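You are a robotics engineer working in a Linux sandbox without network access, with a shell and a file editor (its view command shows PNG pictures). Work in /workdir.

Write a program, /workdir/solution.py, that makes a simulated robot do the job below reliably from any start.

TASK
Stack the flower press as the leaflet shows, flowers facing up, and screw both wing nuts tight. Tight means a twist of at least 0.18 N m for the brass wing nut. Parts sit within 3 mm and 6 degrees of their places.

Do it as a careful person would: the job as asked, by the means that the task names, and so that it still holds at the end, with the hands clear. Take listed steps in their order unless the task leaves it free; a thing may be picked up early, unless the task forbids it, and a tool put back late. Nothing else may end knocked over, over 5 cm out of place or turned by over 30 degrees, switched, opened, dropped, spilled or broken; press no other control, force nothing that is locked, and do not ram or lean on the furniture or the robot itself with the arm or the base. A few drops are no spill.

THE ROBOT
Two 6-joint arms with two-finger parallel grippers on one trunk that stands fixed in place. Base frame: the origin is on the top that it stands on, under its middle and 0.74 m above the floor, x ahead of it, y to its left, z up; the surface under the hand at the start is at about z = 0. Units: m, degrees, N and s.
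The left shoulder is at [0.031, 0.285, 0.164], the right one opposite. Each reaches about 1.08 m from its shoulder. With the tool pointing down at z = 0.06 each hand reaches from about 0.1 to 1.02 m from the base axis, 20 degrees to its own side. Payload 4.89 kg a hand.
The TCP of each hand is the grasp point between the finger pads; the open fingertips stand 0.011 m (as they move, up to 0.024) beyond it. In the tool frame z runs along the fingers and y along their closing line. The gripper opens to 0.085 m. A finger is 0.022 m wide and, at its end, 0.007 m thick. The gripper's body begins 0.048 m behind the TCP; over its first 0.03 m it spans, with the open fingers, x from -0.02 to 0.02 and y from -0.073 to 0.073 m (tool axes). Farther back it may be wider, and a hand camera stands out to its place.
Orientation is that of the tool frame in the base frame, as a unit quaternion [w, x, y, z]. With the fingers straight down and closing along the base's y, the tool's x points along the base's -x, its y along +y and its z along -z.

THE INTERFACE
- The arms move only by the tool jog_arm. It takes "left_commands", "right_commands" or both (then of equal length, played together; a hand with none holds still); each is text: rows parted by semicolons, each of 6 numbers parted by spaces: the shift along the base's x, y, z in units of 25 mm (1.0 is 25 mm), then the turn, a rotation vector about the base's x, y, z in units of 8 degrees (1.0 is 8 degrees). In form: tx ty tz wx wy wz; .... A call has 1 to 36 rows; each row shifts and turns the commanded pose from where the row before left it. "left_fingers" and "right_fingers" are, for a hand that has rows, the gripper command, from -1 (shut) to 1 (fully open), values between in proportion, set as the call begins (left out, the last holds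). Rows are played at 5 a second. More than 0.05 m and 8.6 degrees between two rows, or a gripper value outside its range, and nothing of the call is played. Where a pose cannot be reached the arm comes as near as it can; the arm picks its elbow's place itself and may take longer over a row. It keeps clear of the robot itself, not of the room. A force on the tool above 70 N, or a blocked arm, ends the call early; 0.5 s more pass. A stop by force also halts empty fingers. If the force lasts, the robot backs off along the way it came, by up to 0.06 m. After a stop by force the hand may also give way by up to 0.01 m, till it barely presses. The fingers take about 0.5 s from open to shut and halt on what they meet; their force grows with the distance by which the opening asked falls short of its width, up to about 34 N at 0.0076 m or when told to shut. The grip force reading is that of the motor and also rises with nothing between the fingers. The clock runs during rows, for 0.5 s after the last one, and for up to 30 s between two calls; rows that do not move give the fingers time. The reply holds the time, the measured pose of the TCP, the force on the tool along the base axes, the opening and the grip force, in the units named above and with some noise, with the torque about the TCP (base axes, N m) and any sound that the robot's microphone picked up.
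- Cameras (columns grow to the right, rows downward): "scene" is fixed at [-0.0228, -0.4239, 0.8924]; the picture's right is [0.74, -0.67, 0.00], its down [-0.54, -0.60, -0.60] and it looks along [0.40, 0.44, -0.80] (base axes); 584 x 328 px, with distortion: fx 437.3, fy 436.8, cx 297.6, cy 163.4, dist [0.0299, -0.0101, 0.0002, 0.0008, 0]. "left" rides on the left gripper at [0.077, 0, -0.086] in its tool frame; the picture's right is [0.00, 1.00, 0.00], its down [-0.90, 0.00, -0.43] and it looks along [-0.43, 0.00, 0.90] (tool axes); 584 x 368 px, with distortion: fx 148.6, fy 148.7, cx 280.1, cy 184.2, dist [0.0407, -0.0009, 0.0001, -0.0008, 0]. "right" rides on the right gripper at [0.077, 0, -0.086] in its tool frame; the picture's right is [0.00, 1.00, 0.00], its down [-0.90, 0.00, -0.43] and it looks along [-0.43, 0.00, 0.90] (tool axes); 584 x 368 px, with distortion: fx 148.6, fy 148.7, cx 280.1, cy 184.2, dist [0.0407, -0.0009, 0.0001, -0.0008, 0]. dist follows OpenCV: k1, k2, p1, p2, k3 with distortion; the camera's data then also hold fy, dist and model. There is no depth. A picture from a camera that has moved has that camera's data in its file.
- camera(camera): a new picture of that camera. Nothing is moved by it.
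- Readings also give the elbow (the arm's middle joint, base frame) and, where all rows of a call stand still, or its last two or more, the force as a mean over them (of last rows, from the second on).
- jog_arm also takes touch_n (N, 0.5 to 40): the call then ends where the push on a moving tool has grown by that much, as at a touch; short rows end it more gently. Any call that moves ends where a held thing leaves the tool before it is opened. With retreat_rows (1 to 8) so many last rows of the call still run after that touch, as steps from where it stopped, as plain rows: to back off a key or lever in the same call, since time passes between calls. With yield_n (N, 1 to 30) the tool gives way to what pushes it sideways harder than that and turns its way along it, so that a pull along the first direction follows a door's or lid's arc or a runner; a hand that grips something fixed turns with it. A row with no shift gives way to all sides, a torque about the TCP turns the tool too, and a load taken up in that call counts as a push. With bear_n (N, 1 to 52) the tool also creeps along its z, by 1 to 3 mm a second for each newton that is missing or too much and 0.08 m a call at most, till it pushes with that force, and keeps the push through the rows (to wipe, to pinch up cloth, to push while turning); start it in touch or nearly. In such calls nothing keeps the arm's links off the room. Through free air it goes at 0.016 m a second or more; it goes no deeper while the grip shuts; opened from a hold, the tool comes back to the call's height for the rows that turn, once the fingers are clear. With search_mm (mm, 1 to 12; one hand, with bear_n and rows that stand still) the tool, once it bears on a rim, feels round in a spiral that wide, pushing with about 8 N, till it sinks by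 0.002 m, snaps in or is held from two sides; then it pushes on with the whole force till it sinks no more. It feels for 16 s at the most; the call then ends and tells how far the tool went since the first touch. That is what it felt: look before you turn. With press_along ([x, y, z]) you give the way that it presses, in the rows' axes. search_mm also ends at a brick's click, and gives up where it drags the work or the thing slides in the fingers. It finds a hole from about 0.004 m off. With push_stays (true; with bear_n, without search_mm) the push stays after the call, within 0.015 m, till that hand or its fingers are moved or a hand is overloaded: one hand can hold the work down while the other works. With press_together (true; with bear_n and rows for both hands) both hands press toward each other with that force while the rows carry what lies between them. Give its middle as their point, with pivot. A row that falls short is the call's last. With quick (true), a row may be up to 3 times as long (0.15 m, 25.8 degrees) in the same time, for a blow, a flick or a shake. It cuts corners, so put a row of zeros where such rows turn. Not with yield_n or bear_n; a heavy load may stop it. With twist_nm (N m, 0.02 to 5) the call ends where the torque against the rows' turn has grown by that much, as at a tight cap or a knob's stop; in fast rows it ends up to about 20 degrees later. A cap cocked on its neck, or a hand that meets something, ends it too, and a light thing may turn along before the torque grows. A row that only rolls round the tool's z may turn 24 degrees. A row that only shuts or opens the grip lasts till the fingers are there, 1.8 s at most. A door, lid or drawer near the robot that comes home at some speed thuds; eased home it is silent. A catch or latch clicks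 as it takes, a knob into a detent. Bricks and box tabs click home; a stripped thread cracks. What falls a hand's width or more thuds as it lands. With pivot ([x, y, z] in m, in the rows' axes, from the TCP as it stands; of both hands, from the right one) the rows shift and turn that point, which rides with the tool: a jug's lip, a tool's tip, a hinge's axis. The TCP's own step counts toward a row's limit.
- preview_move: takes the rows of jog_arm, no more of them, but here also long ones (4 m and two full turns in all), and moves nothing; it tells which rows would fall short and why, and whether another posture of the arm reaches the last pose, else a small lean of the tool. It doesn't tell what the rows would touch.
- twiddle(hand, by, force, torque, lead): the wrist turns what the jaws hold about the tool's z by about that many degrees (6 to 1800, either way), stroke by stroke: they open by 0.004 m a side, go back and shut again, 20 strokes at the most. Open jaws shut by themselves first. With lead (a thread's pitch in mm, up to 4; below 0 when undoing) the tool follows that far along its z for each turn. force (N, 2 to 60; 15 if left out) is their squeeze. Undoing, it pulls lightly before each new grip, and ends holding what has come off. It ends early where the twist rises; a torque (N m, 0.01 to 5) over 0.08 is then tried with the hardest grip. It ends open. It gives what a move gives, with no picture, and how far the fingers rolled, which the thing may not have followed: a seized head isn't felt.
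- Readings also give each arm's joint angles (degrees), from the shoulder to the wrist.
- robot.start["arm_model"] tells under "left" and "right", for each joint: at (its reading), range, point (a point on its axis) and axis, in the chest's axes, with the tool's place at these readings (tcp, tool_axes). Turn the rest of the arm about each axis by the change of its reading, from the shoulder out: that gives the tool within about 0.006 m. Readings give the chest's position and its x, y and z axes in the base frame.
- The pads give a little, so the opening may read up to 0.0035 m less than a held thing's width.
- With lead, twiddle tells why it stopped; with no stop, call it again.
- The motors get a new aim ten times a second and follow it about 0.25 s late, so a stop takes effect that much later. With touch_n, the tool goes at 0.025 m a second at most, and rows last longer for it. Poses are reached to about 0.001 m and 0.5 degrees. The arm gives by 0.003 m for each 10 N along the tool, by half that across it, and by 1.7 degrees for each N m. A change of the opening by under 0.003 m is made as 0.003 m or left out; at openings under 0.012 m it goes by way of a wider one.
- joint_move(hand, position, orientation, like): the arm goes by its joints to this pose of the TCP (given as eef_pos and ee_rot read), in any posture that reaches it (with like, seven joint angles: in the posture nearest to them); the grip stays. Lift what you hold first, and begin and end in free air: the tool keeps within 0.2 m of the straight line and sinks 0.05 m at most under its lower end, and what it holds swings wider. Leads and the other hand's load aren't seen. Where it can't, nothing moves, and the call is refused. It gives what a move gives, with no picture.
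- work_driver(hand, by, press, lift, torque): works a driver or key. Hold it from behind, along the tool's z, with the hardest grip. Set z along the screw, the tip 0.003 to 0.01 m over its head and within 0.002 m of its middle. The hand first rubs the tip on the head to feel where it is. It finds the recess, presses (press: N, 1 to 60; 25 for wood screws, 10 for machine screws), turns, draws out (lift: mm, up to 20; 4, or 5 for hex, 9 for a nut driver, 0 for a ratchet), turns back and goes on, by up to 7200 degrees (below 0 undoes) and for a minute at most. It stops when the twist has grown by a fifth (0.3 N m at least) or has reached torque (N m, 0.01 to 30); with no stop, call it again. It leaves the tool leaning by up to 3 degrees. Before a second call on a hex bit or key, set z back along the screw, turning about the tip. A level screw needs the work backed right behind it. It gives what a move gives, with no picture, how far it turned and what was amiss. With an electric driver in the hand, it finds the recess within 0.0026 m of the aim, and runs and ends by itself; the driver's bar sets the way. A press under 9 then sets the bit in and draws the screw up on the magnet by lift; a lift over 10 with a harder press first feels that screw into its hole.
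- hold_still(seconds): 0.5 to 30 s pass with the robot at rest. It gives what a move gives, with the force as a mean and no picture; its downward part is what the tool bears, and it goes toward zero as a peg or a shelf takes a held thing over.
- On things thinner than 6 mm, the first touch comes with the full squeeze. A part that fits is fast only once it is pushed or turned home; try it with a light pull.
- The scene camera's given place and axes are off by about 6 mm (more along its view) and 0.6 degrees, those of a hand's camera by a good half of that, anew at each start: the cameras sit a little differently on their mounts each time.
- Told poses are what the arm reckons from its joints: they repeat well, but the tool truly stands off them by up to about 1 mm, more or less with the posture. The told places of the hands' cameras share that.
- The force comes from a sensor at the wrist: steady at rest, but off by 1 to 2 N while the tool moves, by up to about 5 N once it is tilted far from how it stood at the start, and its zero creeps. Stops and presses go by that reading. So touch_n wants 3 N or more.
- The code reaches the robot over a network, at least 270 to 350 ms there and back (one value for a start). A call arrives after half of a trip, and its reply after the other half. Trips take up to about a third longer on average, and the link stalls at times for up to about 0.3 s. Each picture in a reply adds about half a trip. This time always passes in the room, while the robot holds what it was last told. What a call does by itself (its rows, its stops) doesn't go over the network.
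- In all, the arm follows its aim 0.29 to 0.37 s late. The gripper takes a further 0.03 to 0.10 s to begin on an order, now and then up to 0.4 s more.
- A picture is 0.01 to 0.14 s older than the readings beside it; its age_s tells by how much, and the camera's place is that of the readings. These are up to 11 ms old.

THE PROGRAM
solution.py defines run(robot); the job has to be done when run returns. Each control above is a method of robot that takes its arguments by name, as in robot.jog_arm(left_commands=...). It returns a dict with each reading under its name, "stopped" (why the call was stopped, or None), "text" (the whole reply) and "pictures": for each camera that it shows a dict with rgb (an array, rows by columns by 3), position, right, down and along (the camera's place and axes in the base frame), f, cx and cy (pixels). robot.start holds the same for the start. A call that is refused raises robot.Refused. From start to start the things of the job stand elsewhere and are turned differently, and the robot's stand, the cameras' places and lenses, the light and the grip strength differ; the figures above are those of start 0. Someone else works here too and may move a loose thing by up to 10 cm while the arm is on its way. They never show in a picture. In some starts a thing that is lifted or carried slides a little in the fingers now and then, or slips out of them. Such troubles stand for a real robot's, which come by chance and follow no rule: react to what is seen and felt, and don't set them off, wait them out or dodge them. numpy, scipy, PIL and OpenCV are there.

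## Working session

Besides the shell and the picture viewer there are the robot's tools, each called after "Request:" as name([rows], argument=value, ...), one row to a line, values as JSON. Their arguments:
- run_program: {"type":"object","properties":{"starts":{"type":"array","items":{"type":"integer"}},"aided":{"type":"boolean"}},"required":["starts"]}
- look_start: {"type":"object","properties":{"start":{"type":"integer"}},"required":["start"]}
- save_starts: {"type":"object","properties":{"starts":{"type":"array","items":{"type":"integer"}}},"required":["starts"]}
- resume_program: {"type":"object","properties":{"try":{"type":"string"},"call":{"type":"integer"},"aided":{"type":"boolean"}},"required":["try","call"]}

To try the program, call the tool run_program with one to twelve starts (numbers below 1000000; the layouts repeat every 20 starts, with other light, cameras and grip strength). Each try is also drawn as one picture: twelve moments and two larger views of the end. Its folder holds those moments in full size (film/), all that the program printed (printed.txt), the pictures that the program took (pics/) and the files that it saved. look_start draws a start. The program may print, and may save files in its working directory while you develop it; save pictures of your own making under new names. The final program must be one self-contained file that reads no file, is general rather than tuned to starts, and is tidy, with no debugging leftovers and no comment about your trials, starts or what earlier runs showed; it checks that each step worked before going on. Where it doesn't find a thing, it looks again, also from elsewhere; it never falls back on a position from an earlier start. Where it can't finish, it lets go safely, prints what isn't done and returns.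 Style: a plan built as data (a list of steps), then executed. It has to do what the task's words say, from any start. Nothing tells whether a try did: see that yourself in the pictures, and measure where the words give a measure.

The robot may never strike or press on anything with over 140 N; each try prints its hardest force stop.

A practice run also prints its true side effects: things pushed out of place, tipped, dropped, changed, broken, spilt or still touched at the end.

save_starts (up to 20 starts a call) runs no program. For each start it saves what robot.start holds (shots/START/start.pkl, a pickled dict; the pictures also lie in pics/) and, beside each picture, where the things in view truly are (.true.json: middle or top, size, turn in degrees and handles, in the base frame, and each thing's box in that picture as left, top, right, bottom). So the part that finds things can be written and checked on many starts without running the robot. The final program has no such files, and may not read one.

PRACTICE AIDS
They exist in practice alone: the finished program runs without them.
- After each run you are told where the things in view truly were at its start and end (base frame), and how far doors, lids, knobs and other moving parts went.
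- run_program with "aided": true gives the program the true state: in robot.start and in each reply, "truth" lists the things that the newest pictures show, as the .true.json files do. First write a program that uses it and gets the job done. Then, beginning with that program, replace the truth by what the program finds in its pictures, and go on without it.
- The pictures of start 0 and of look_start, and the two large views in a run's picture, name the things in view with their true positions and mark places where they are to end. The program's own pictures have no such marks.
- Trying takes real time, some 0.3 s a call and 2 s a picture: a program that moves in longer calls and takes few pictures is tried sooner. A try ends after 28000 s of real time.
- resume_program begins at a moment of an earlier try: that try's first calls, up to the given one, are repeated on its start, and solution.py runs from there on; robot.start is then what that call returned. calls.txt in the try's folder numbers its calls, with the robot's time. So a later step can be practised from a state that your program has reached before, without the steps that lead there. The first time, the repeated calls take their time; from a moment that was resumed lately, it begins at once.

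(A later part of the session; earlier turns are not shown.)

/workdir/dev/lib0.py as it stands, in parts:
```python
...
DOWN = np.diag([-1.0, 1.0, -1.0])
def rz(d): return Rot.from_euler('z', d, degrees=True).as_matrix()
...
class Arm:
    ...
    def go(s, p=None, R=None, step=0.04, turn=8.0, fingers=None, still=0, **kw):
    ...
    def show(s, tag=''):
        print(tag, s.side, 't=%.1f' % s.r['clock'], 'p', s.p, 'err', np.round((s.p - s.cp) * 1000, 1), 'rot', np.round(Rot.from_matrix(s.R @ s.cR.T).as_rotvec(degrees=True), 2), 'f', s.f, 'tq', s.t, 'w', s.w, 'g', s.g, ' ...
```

View /workdir/v/a.png

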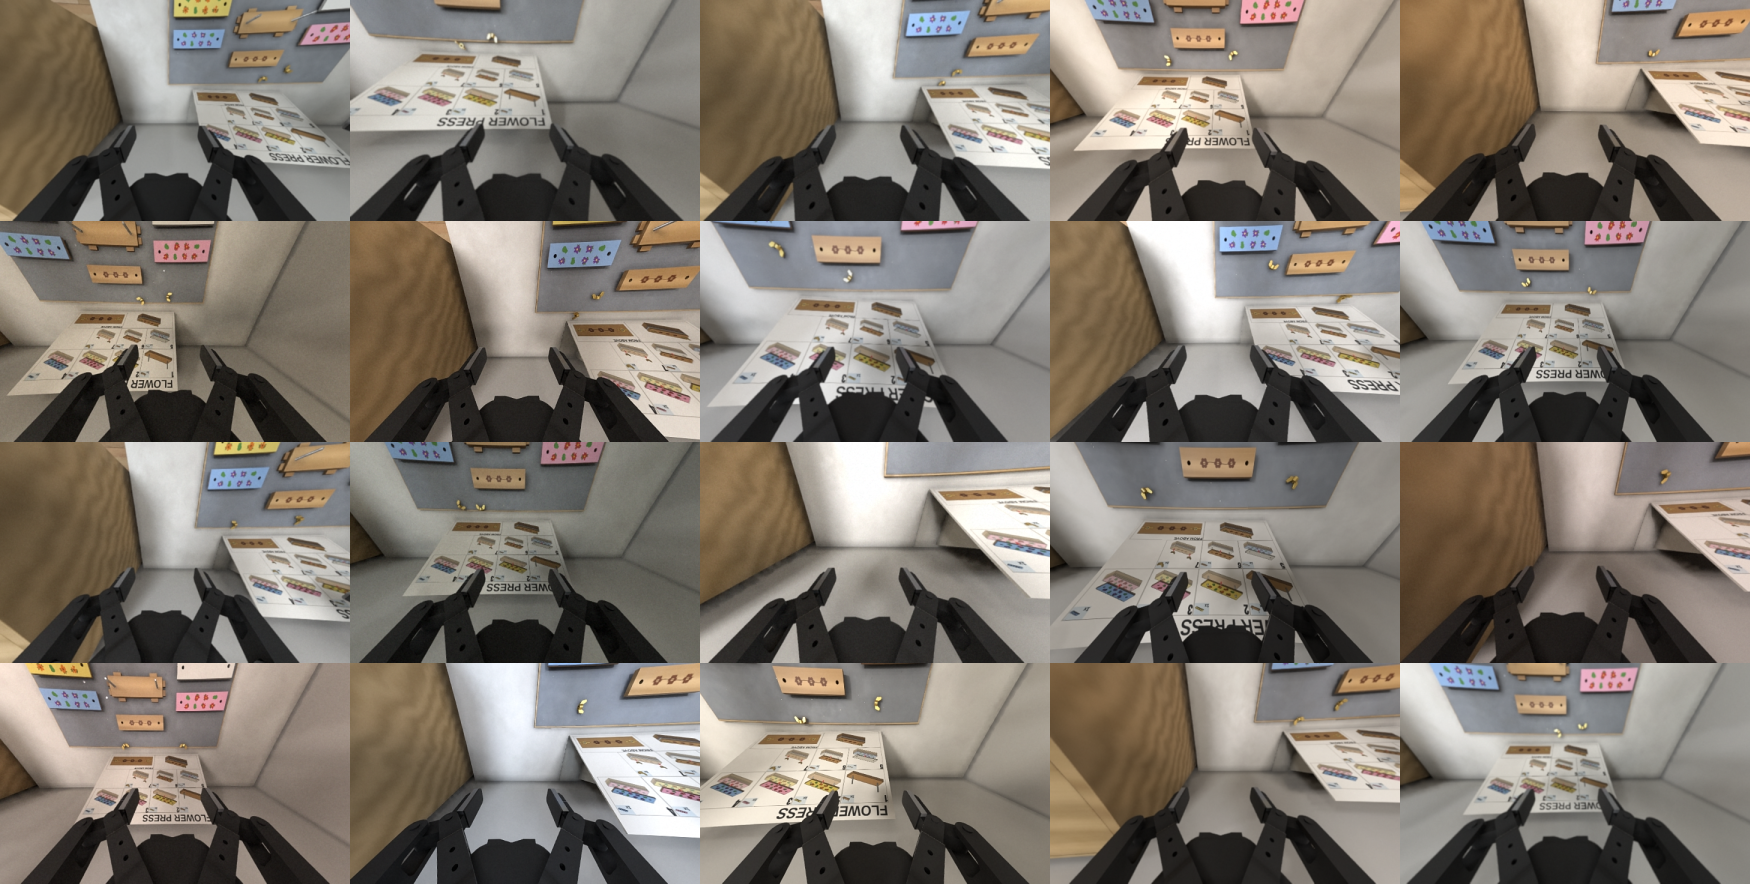

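```bash
cd /workdir; cat >> dev/lib0.py <<'EOF'
import pickle
LOG = []
def snap(robot, A, tag):
    r = robot.camera(camera=A.side)
    pic = dict(r['pictures'][A.side])
    LOG.append(dict(tag=tag, side=A.side, pic=pic, p=A.p.copy(), R=A.R.copy(), cp=A.cp.copy(), cR=A.cR.copy(), q=A.q, w=A.w, truth=r.get('truth')))
    pickle.dump(LOG, open('log.pkl', 'wb'))
    return pic
def truth(r, name):
    return [t for t in r['truth'] if name in t['name']]
EOF
cat > dev/e3.py <<'EOF'
def run(robot):
    L = Arm(robot, 'left'); Rr = Arm(robot, 'right')
    for A, sg in ((L, 1), (Rr, -1)):
        A.go(A.cp + [-0.1, 0, 0.03], DOWN)
        A.go([0.40, 0.08 + sg * 0.3, 0.30], DOWN, still=2); snap(robot, A, 'survey')
    b = None
    for A, sg in ((L, 1), (Rr, -1)):
        A.go([0.38, 0.05 + sg * 0.05, 0.25], DOWN, still=2); snap(robot, A, 'survey')
        if b is None: b = np.array(truth(LOG[-1], 'base')[0]['centre'])
        for yaw, dx, dy, z in ((0, 0.06, 0, 0.14), (0, 0.08, 0, 0.075), (90, 0.03, 0.06, 0.125), (90, 0, 0, 0.115), (180 - 20 * sg, 0.0, 0, 0.125), (0, 0.03, 0, 0.125), (-90, 0.03, -0.06, 0.125), (-90, 0, 0, 0.115)):
            if yaw > 100:
                continue
            A.go([b[0] + dx, b[1] + dy, max(z, 0.12)], rz(yaw) @ DOWN)
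            A.go([b[0] + dx, b[1] + dy, z], still=3); A.show(); snap(robot, A, 'base')
            if z < 0.12: A.go([b[0] + dx, b[1] + dy, 0.125])
        A.go([b[0] + 0.05, b[1], 0.14], DOWN)
        for t in truth(LOG[2], 'nut'):
            n = np.array(t['centre'])
            for yaw, tilt in ((0, 0), (70, 0), (-70, 0)):
                R = rz(yaw) @ DOWN
                p = np.r_[n[:2], 0.065] + rz(yaw) @ [0.03 if yaw else 0.0, 0, 0]
                p[0] = min(p[0], b[0] + 0.19)
                A.go(np.r_[p[:2], 0.1], R); A.go(p, R, still=3); A.show(); snap(robot, A, 'nut')
            A.go(np.r_[p[:2], 0.1], DOWN)
        A.go([0.40, 0.08 + sg * 0.35, 0.30], DOWN)
EOF
cat dev/lib0.py dev/e3.py > solution.py
```

```text
(no output)
```

Request:
run_program(starts=[1,8,13], aided=true)

```text
start 1: the program ran to its end; ended at 174 s after 102 calls; force stops 0; side effects: none; picture: runs/004_start1/film.png
truly, at the start (base frame, m): yellow blotter pad middle [0.22, -0.14, 0.025], turned -90.0 degrees; pink blotter pad middle [0.305, 0.32, 0.025], turned -90.0 degrees; blue blotter pad middle [0.305, -0.14, 0.025], turned -90.0 degrees; white cover pad middle [0.22, 0.32, 0.025], turned -90.0 degrees; flower press top middle [0.37, 0.09, 0.027], turned -90.0 degrees; brass wing nut middle [0.46, 0.146, 0.019], turned 72.0 degrees; brass wing nut middle [0.483, 0.031, 0.01], turned -129.0 degrees; flower press leaflet middle [0.601, 0.09, 0.133], turned -90.0 degrees
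truly, at the end (base frame, m): yellow blotter pad middle [0.22, -0.14, 0.025], turned -90.0 degrees; pink blotter pad middle [0.305, 0.32, 0.025], turned -90.0 degrees; blue blotter pad middle [0.305, -0.14, 0.025], turned -90.0 degrees; white cover pad middle [0.22, 0.32, 0.025], turned -90.0 degrees; flower press top middle [0.37, 0.09, 0.027], turned -90.0 degrees; brass wing nut middle [0.46, 0.146, 0.019], turned 72.0 degrees; brass wing nut middle [0.483, 0.031, 0.01], turned -129.0 degrees; flower press leaflet middle [0.601, 0.09, 0.133], turned -90.0 degrees
.   0.11] f [0.6 0.2 0.4] tq [-0.02  0.08 -0.01] w 0.0852 g 0.0 q [33.1, 21.9, 0.0, 108.2, 130.1, 90.0, -36.9]
 right t=98.0 p [0.3253 0.0905 0.1403] err [0.3 0.5 0.3] rot [0. 0. 0.] f [ 1.  -0.1  0.5] tq [0.01 0.14 0.01] w 0.0852 g 0.1 q [49.1, 15.9, 0.0, 103.1, 119.1, 90.0, 49.0]
 right t=101.7 p [0.345  0.09   0.0752] err [-0.   0.   0.2] rot [0. 0. 0.] f [ 0.  -0.1  0.5] tq [0.02 0.01 0.02] w 0.0852 g 0.1 q [47.5, 22.0, 0.0, 105.9, 127.9, 90.0, 47.5]
 right t=108.7 p [0.2948 0.1502 0.1254] err [-0.2  0.2  0.4] rot [ 0.16 -0.    0.16] f [ 0.8 -0.3  0.3] tq [0.03 0.1  0.  ] w 0.0852 g 0.0 q [55.0, 21.9, 0.0, 97.2, 119.4, 89.9, -35.1]
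 right t=112.5 p [0.2644 0.0902 0.1156] err [-0.6  0.2  0.6] rot [0.   0.   0.16] f [ 0.2  0.5 -0.1] tq [-0.08  0.03  0.  ] w 0.0852 g 0.1 q [54.0, 14.6, 0.0, 109.2, 123.7, 90.0, -36.1]
 right t=119.2 p [0.2947 0.0899 0.1255] err [-0.3 -0.1  0.5] rot [0.   0.11 0.11] f [ 0.3  0.8 -0.5] tq [-0.13  0.05  0.01] w 0.0852 g 0.3 q [51.4, 15.2, 0.0, 106.5, 121.7, 89.9, 51.3]
 right t=124.8 p [0.2948 0.0298 0.1251] err [-0.2 -0.2  0.1] rot [0.24 0.24 0.16] f [ 0.9  0.5 -0.1] tq [-0.07  0.14  0.  ] w 0.0852 g 0.0 q [47.0, 8.5, 0.0, 115.1, 123.6, 89.7, 136.8]
 right t=128.4 p [0.2646 0.0904 0.1151] err [-0.4  0.4  0.1] rot [-0.08  0.08  0.16] f [0.7 0.3 0.3] tq [-0.03  0.09  0.03] w 0.0852 g 0.1 q [54.0, 14.7, 0.0, 109.1, 123.6, 89.9, 143.9]
 right t=137.0 p [0.4553 0.146  0.0653] err [0.3 0.  0.3] rot [-0.11  0.11 -0.23] f [0.1 0.7 0.3] tq [-0.12  0.01  0.01] w 0.0852 g 0.0 q [43.9, 35.0, 0.0, 86.5, 121.3, 90.0, 44.1]
 right t=142.0 p [0.455  0.1741 0.0648] err [ 0.  -0.1 -0.2] rot [-0.09 -0.07  0.05] f [ 0.1 -0.3 -0.2] tq [0.06 0.01 0.01] w 0.0852 g 0.1 q [45.6, 37.7, 0.0, 81.9, 119.5, 90.2, -24.4]
 right t=148.8 p [0.4546 0.1181 0.0636] err [-0.4  0.3 -1.4] rot [-0.04 -0.25  0.11] f [0.7 0.4 0.1] tq [-0.06  0.1   0.01] w 0.0852 g 0.0 q [42.2, 32.3, 0.0, 91.4, 123.8, 90.2, 112.1]
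 right t=155.5 p [0.4549 0.0312 0.0642] err [-0.1  0.2 -0.8] rot [ 0.    0.11 -0.11] f [ 0.6  0.6 -0.4] tq [-0.08  0.08  0.01] w 0.0852 g 0.1 q [35.9, 24.7, 0.0, 103.7, 128.3, 89.9, 36.0]
 right t=160.5 p [0.4549 0.0591 0.0642] err [-0.1 -0.1 -0.8] rot [-0.09 -0.07 -0.11] f [0.1 0.1 0. ] tq [-0.02  0.02  0.01] w 0.0852 g 0.0 q [38.1, 27.1, 0.0, 100.0, 127.1, 90.1, -31.8]
 right t=167.3 p [0.4549 0.003  0.0637] err [-0.1  0.2 -1.3] rot [-0.04 -0.25 -0.05] f [ 1.1  0.5 -0.1] tq [-0.06  0.14  0.02] w 0.0852 g 0.1 q [33.6, 22.4, 0.0, 107.6, 130.1, 90.1, 103.7]

start 8: the program ran to its end; ended at 174 s after 102 calls; force stops 0; side effects: none; picture: runs/004_start8/film.png
truly, at the start (base frame, m): yellow blotter pad middle [0.22, -0.14, 0.025], turned -90.0 degrees; pink blotter pad middle [0.305, 0.32, 0.025], turned -90.0 degrees; blue blotter pad middle [0.305, -0.14, 0.025], turned -90.0 degrees; white cover pad middle [0.22, 0.32, 0.025], turned -90.0 degrees; flower press top middle [0.37, 0.09, 0.027], turned -90.0 degrees; brass wing nut middle [0.481, 0.254, 0.012], turned 139.0 degrees; brass wing nut middle [0.369, -0.046, 0.019], turned -115.0 degrees; flower press leaflet middle [0.601, 0.09, 0.133], turned -90.0 degrees; grey project board middle [0.32, 0.09, 0.011], turned -90.0 degrees; flower press base middle [0.265, 0.09, 0.045], turned -90.0 degrees
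truly, at the end (base frame, m): yellow blotter pad middle [0.22, -0.14, 0.025], turned -90.0 degrees; pink blotter pad middle [0.305, 0.32, 0.025], turned -90.0 degrees; blue blotter pad middle [0.305, -0.14, 0.025], turned -90.0 degrees; white cover pad middle [0.22, 0.32, 0.025], turned -90.0 degrees; flower press top middle [0.37, 0.09, 0.027], turned -90.0 degrees; brass wing nut middle [0.481, 0.254, 0.012], turned 139.0 degrees; brass wing nut middle [0.369, -0.046, 0.019], turned -115.0 degrees; flower press leaflet middle [0.601, 0.09, 0.133], turned -90.0 degrees
05] f [-0.2 -0.2  0.3] tq [ 0.01 -0.05  0.01] w 0.0853 g 0.0 q [44.1, 23.4, 0.0, 106.0, 129.5, 90.1, -25.9]
 right t=98.1 p [0.3251 0.0901 0.14  ] err [0.1 0.1 0. ] rot [0. 0. 0.] f [ 0.5  0.8 -0.3] tq [-0.11  0.06  0.01] w 0.0853 g 0.2 q [49.1, 15.9, 0.0, 103.2, 119.1, 90.0, 49.1]
 right t=101.6 p [0.3449 0.0901 0.0748] err [-0.1  0.1 -0.2] rot [0. 0. 0.] f [-0.5  0.  -0.4] tq [ 0.   -0.07 -0.01] w 0.0853 g 0.0 q [47.6, 22.1, 0.0, 105.9, 128.0, 90.0, 47.6]
 right t=108.5 p [0.2949 0.1502 0.1254] err [-0.1  0.2  0.4] rot [0. 0. 0.] f [ 0.3  0.3 -0.2] tq [-0.05  0.06  0.  ] w 0.0853 g 0.1 q [55.1, 22.0, 0.0, 97.1, 119.1, 90.0, -34.9]
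 right t=112.1 p [0.2651 0.09   0.1157] err [0.1 0.  0.7] rot [0. 0. 0.] f [0.2 0.6 0.2] tq [-0.09  0.04  0.01] w 0.0853 g 0.0 q [54.0, 14.6, 0.0, 109.1, 123.7, 90.0, -36.0]
 right t=118.8 p [0.2939 0.0903 0.1254] err [-1.1  0.3  0.4] rot [0.   0.11 0.11] f [-0.4  0.3 -0.3] tq [-0.06 -0.06  0.  ] w 0.0853 g 0.1 q [51.5, 15.3, 0.0, 106.5, 121.8, 89.9, 51.4]
 right t=124.3 p [0.2947 0.0301 0.125 ] err [-0.3  0.1  0. ] rot [ 0.24 -0.08  0.16] f [0.3 0.6 0. ] tq [-0.1   0.06 -0.01] w 0.0853 g 0.0 q [47.1, 8.5, 0.0, 115.2, 123.9, 90.0, 137.1]
 right t=127.9 p [0.2647 0.0898 0.1155] err [-0.3 -0.2  0.5] rot [ 0.24 -0.08  0.16] f [ 0.3  0.4 -0.6] tq [-0.04  0.07  0.01] w 0.0853 g 0.0 q [54.0, 14.5, 0.0, 109.3, 124.0, 90.0, 144.0]
 right t=136.7 p [0.455  0.2539 0.0644] err [ 0.  -0.1 -0.6] rot [ 0.11  0.   -0.11] f [0.7 0.4 0. ] tq [-0.07  0.1   0.01] w 0.0853 g 0.1 q [49.7, 46.3, 0.0, 66.4, 112.8, 90.0, 49.9]
 right t=141.7 p [0.4547 0.2818 0.0645] err [-0.3 -0.4 -0.5] rot [ 0.03  0.16 -0.11] f [ 0.5  0.  -0.3] tq [-0.01  0.08  0.02] w 0.0853 g 0.1 q [51.0, 49.8, 0.0, 59.8, 109.6, 89.9, -18.9]
 right t=148.5 p [0.4547 0.226  0.0634] err [-0.3  0.2 -1.6] rot [ 0.07  0.09 -0.05] f [ 0.1 -0.3  0.2] tq [0.03 0.02 0.  ] w 0.0853 g 0.0 q [48.3, 43.2, 0.0, 72.2, 115.5, 89.9, 118.3]
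 right t=156.1 p [ 0.3679 -0.046   0.0645] err [-1.1  0.  -0.5] rot [ 0.11  0.11 -0.11] f [ 1.2  0.2 -0.1] tq [-0.04  0.17  0.02] w 0.0853 g 0.0 q [34.4, 11.6, 0.0, 122.8, 134.4, 89.8, 34.5]
 right t=161.0 p [ 0.3782 -0.0176  0.0639] err [-1.1  0.2 -1.1] rot [-0.16  0.03 -0.11] f [ 0.7  0.5 -0.2] tq [-0.08  0.12 -0.01] w 0.0853 g 0.0 q [36.5, 15.0, 0.0, 118.2, 133.1, 90.0, -33.4]
 right t=167.8 p [ 0.3779 -0.074   0.0632] err [-1.4  0.2 -1.8] rot [ 0.04  0.25 -0.05] f [0.7 0.  0.1] tq [0.   0.09 0.03] w 0.0853 g 0.1 q [30.7, 10.0, 0.0, 125.0, 134.8, 89.8, 100.7]

start 13: the program ran to its end; ended at 185 s after 102 calls; force stops 0; side effects: none; picture: runs/004_start13/film.png
truly, at the start (base frame, m): yellow blotter pad middle [0.22, -0.14, 0.025], turned -90.0 degrees; pink blotter pad middle [0.305, 0.32, 0.025], turned -90.0 degrees; blue blotter pad middle [0.305, -0.14, 0.025], turned -90.0 degrees; white cover pad middle [0.22, 0.32, 0.025], turned -90.0 degrees; flower press top middle [0.37, 0.09, 0.027], turned -90.0 degrees; brass wing nut middle [0.406, 0.298, 0.019], turned 54.0 degrees; brass wing nut middle [0.431, -0.117, 0.019], turned 123.0 degrees; flower press leaflet middle [0.6, 0.045, 0.133], turned -91.0 degrees; grey project board middle [0.32, 0.09, 0.011], turned -90.0 degrees; flower press base middle [0.265, 0.09, 0.045], turned -90.0 degrees
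truly, at the end (base frame, m): yellow blotter pad middle [0.22, -0.14, 0.025], turned -90.0 degrees; pink blotter pad middle [0.305, 0.32, 0.025], turned -90.0 degrees; blue blotter pad middle [0.305, -0.14, 0.025], turned -90.0 degrees; white cover pad middle [0.22, 0.32, 0.025], turned -90.0 degrees; flower press top middle [0.37, 0.09, 0.027], turned -90.0 degrees; brass wing nut middle [0.406, 0.298, 0.019], turned 54.0 degrees; brass wing nut middle [0.431, -0.117, 0.019], turned 123.0 degrees; flower press leaflet middle [0.6, 0.045, 0.133], turned -91.0 degrees
6] f [0.2 0.7 1.1] tq [-0.11  0.03  0.  ] w 0.085 g 0.2 q [42.8, 28.1, 0.0, 91.1, 119.2, 90.1, 29.4]
 right t=103.7 p [0.3251 0.0902 0.1403] err [0.1 0.2 0.3] rot [0. 0. 0.] f [0.3 0.  0.3] tq [0.   0.04 0.  ] w 0.085 g 0.0 q [49.1, 15.9, 0.0, 103.2, 119.0, 90.0, 49.1]
 right t=107.7 p [0.3448 0.0899 0.0755] err [-0.2 -0.1  0.5] rot [0. 0. 0.] f [0.3 0.  0.2] tq [-0.02  0.05  0.01] w 0.085 g 0.1 q [47.5, 22.0, 0.0, 105.9, 127.8, 90.0, 47.5]
 right t=115.0 p [0.2946 0.1502 0.1253] err [-0.4  0.2  0.3] rot [-0.08  0.08  0.  ] f [ 0.1 -0.5 -0.1] tq [ 0.05  0.01 -0.02] w 0.085 g 0.0 q [55.1, 22.0, 0.0, 97.0, 119.0, 90.0, -35.0]
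 right t=118.9 p [0.2647 0.0899 0.1152] err [-0.3 -0.1  0.2] rot [-0.08  0.08  0.  ] f [-0.1  0.1  0. ] tq [-0.02  0.01 -0.02] w 0.085 g 0.1 q [54.0, 14.6, 0.0, 109.1, 123.7, 90.0, -36.0]
 right t=126.2 p [0.2951 0.09   0.1258] err [0.1 0.  0.8] rot [0.11 0.23 0.23] f [ 0.2 -0.6  0.2] tq [ 0.07  0.05 -0.02] w 0.085 g 0.1 q [51.4, 15.3, 0.0, 106.4, 121.7, 89.8, 51.1]
 right t=132.3 p [0.2945 0.0305 0.125 ] err [-0.5  0.5  0. ] rot [ 0.08 -0.08  0.16] f [ 0.4 -0.7 -0.1] tq [ 0.09  0.09 -0.01] w 0.085 g 0.1 q [47.2, 8.5, 0.0, 115.2, 123.9, 90.0, 137.0]
 right t=136.4 p [0.2646 0.0897 0.1158] err [-0.4 -0.3  0.8] rot [ 0.08 -0.08  0.08] f [ 0.3 -0.3  0.6] tq [0.02 0.05 0.01] w 0.085 g 0.0 q [54.0, 14.5, 0.0, 109.3, 123.9, 90.0, 143.9]
 right t=146.0 p [0.4063 0.298  0.0642] err [ 0.3  0.  -0.8] rot [ 0.11 -0.11 -0.11] f [ 0.4 -0.2  0.4] tq [ 0.01  0.07 -0.02] w 0.085 g 0.0 q [54.6, 48.6, 0.0, 62.1, 110.8, 90.0, 54.7]
 right t=151.5 p [0.4158 0.326  0.065 ] err [-0.5 -0.2  0. ] rot [ 0.03  0.16 -0.11] f [ 0.5 -0.2  1.1] tq [ 0.02  0.07 -0.02] w 0.085 g 0.0 q [55.1, 53.1, 0.0, 53.5, 106.6, 89.8, -14.7]
 right t=158.6 p [0.4159 0.2703 0.0636] err [-0.4  0.5 -1.4] rot [ 0.    0.   -0.05] f [-0.2  0.1  0.1] tq [-0.03 -0.02  0.  ] w 0.085 g 0.2 q [52.8, 45.8, 0.0, 67.4, 113.2, 90.0, 122.9]
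 right t=167.0 p [ 0.4309 -0.1168  0.0642] err [-0.1  0.2 -0.8] rot [ 0.23  0.   -0.23] f [ 0.3 -0.2  0.2] tq [ 0.01  0.04 -0.01] w 0.085 g 0.0 q [22.9, 10.9, 0.0, 123.7, 134.7, 89.8, 23.1]
 right t=172.3 p [ 0.4407 -0.089   0.0641] err [-0.6 -0.2 -0.9] rot [ 0.09  0.07 -0.11] f [0.5 0.3 0.7] tq [-0.06  0.09 -0.01] w 0.085 g 0.0 q [25.5, 14.0, 0.0, 119.6, 133.5, 89.9, -44.4]
 right t=179.5 p [ 0.4406 -0.1441  0.0634] err [-0.7  1.1 -1.6] rot [ 0.09 -0.07  0.2 ] f [-0.1 -0.3  0.3] tq [ 0.03 -0.02 -0.01] w 0.085 g 0.0 q [19.3, 9.9, 0.0, 125.1, 135.1, 90.0, 89.1]
```

```bash
cd /workdir
python3 - <<'EOF'
import pickle, numpy as np, cv2
np.set_printoptions(precision=2, suppress=True, linewidth=200)
for s in (8,):
    L=pickle.load(open(f'runs/004_start{s}/log.pkl','rb'))
    for e in L:
        c=e['pic']; Rt=e['R']
        print(e['side'][0],e['tag'],1000*Rt.T@(c['position']-e['p']),1000*(Rt.T@c['right'])[[0,2]],1000*Rt.T@c['along'],c['age_s'])
L=pickle.load(open(f'runs/004_start8/log.pkl','rb'))
ims=[cv2.resize(e['pic']['rgb'][:,:,::-1],None,fx=0.75,fy=0.75,interpolation=cv2.INTER_AREA) for e in L[:16]]
cv2.imwrite('v/a.png',np.vstack([np.hstack(ims[i*4:i*4+4]) for i in range(4)]))
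EOF
```

```text
l survey [ 77.1  -0.6 -86.3] [-0.4 -0.3] [-429.7    0.1  903. ] 0.048
r survey [ 76.9   1.3 -86.1] [-0.8 -0.9] [-429.8    0.5  902.9] 0.022
l survey [ 76.8  -0.4 -86.2] [-0.1 -0.1] [-429.7    0.   902.9] 0.02
l base [ 76.9  -0.6 -86.3] [-0.3 -0.4] [-429.8    0.3  903. ] 0.025
l base [ 76.8  -0.6 -86.2] [-0.5 -0.2] [-429.6    0.   903. ] 0.032
l base [ 77.33   0.23 -86.53] [-1.02 -1.19] [-429.88    0.71  902.93] 0.036
l base [ 77.13   0.03 -86.33] [-1.22 -1.28] [-429.78    0.61  902.93] 0.02
l base [ 76.77  -0.29 -86.45] [-1.9 -1.3] [-429.41    0.29  903.04] 0.026
l base [ 76.47   0.01 -85.88] [-1.87  1.59] [-431.02   -2.25  902.38] 0.036
l base [ 76.47   0.01 -85.88] [-1.67  1.39] [-431.32   -2.05  902.18] 0.047
l nut [ 76.87  -0.4  -86.15] [-0.4 -1.1] [-429.71    0.9   902.94] 0.046
l nut [ 77.11  -0.22 -86.39] [-0.85 -0.26] [-430.64   -0.21  902.5 ] 0.044
l nut [ 76.29  -0.12 -86.29] [-0.32  0.69] [-428.37   -0.74  903.61] 0.05
l nut [ 76.87  -0.55 -86.15] [-0.3  0.7] [-430.41   -0.74  902.64] 0.037
l nut [ 77.38  -0.07 -86.26] [-0.53  0.19] [-430.1    -0.39  902.79] 0.048
l nut [ 76.59  -0.45 -86.34] [0.21 0.39] [-429.33   -0.22  903.11] 0.027
r survey [ 77.2   1.4 -86.1] [-1.3 -0.8] [-429.4    0.2  903.1] 0.026
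r base [ 77.2   1.3 -86. ] [-0.9 -0.9] [-429.9    0.5  902.9] 0.032
r base [ 77.3   1.3 -86. ] [-1.  -0.9] [-429.8    0.4  903. ] 0.022
r base [ 75.6   0.4 -85.9] [-1.4 -0.7] [-430.9    0.1  902.4] 0.026
r base [ 75.3   0.5 -86.2] [-1.8 -0.6] [-430.9   -0.1  902.4] 0.05
r base [ 76.97   1.05 -85.65] [-1.4 -1.1] [-430.31    0.44  902.74] 0.043
r base [ 78.17  -0.26 -85.97] [-2.93 -0.09] [-430.83   -1.09  902.48] 0.03
r base [ 78.17  -0.36 -86.07] [-2.73 -0.09] [-430.93   -1.09  902.38] 0.027
r nut [ 77.1    1.32 -85.8 ] [-1.  -0.8] [-430.6     0.26  902.6 ] 0.047
r nut [ 76.01   0.64 -85.76] [-0.4  -0.42] [-431.47    0.25  902.19] 0.021
r nut [ 78.08   0.   -86.07] [0.56 0.25] [-428.98    0.01  903.3 ] 0.024
r nut [ 77.07   1.42 -85.64] [-0.8 -1.3] [-430.2     0.85  902.74] 0.028
r nut [ 75.83   0.5  -85.99] [-0.08 -2.09] [-431.59    1.86  902.  ] 0.042
r nut [ 77.87  -0.12 -85.93] [ 0.62 -0.13] [-429.5     0.37  902.99] 0.038
```

View /workdir/v/a.png

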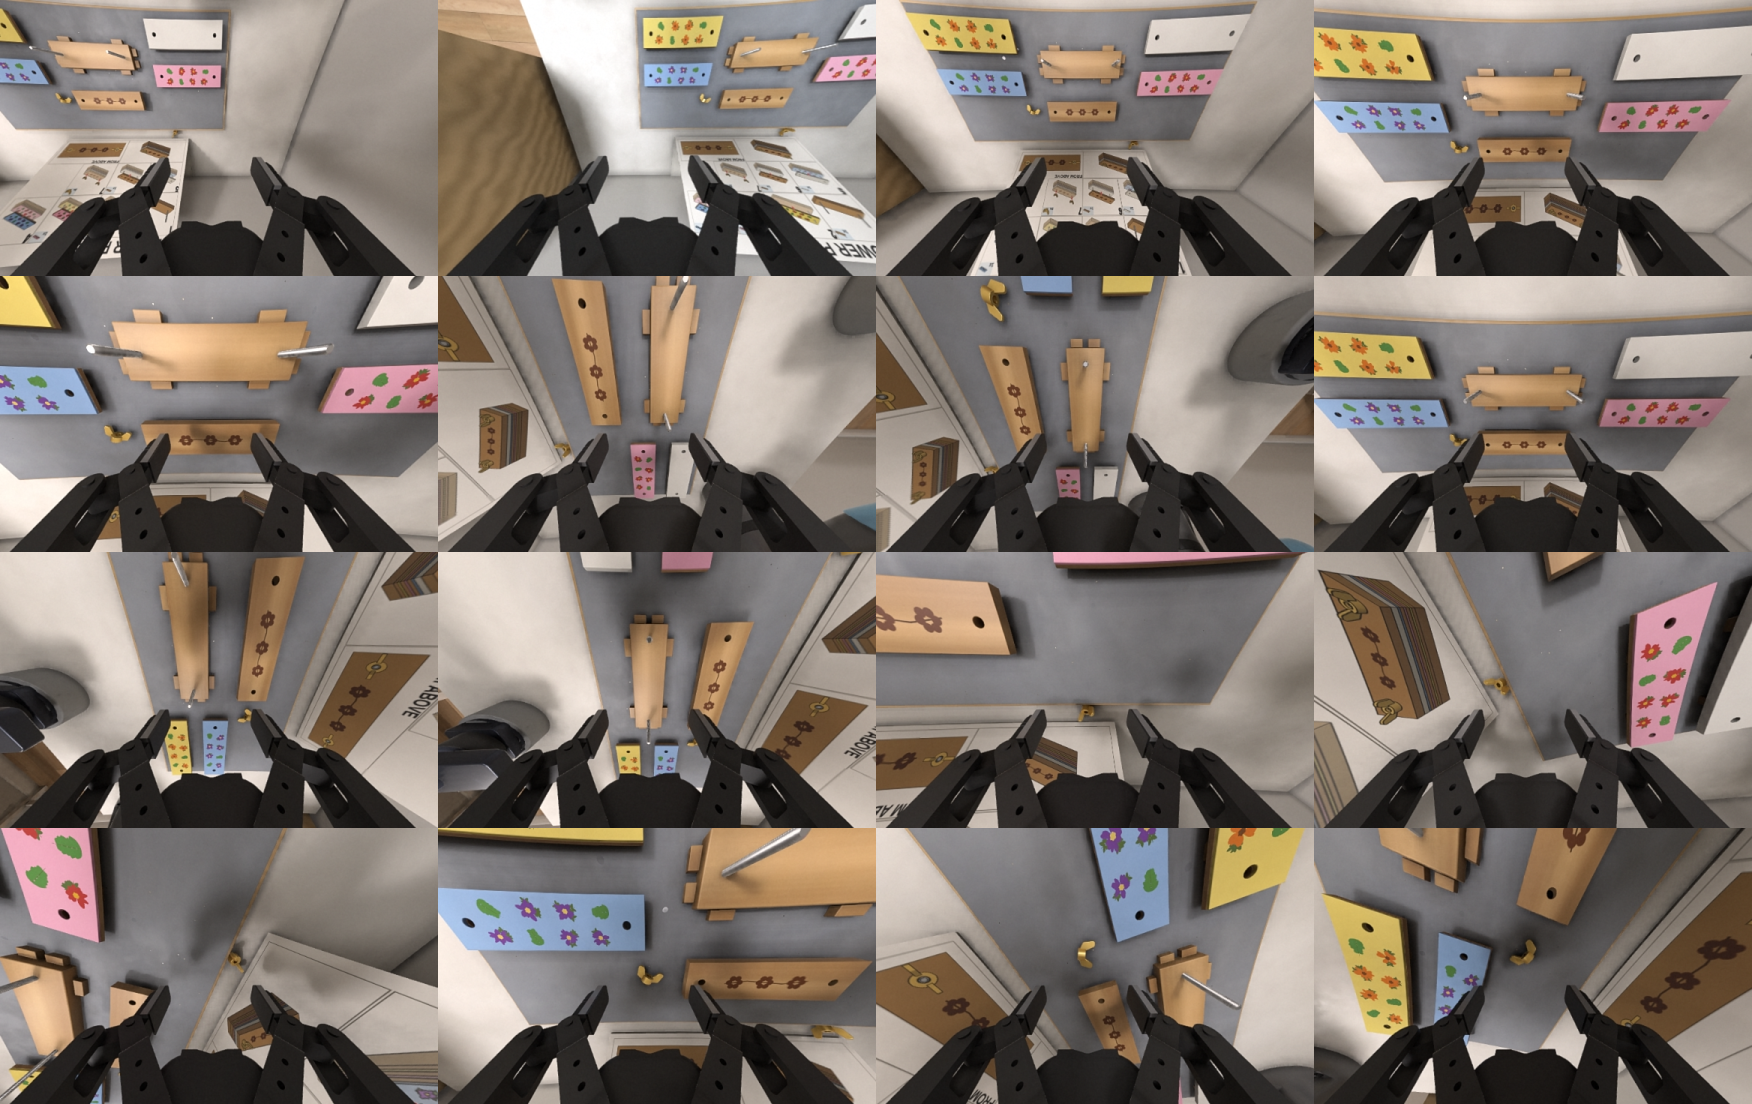

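```bash
cd /workdir
python3 - <<'EOF'
import pickle, numpy as np, cv2
rows=[]
for s in (1,8,13):
    L=pickle.load(open(f'runs/004_start{s}/log.pkl','rb'))
    last=None
    for i,e in enumerate(L):
        t=[(x['centre'],x['yaw'],x['tilt'],x['foot_top_z']) for x in e['truth'] if 'nut' in x['name']]
        if t!=last and len(t)==2: print(s,i,t); last=t
    ims=[]
    k=0
    for e in L:
        if e['tag']=='nut' and e['side']=='left':
            t=[x for x in L[2]['truth'] if 'nut' in x['name']][k//3]; k+=1
            c=e['pic']; d=np.array(t['centre'])-c['position']
            u=int(c['cx']+c['f']*(d@c['right'])/(d@c['along'])); v=int(c['cy']+c['f']*(d@c['down'])/(d@c['along'])); h=36
            im=cv2.copyMakeBorder(c['rgb'][:,:,::-1],h,h,h,h,0)[v:v+2*h,u:u+2*h]
            ims.append(cv2.resize(im,None,fx=4,fy=4,interpolation=cv2.INTER_CUBIC))
    rows.append(np.hstack(ims))
cv2.imwrite('v/a.png',np.vstack(rows))
EOF
```

```text
1 0 [([0.46, 0.146, 0.019], 72.0, 90, [0.011, 0.026]), ([0.483, 0.031, 0.01], -129.0, 0, [0.0, 0.019])]
8 0 [([0.481, 0.254, 0.012], 139.0, 26, [-0.005, 0.029]), ([0.369, -0.046, 0.019], -115.0, 90, [0.011, 0.026])]
13 0 [([0.406, 0.298, 0.019], 54.0, 90, [0.011, 0.026]), ([0.431, -0.117, 0.019], 123.0, 90, [0.011, 0.026])]
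```

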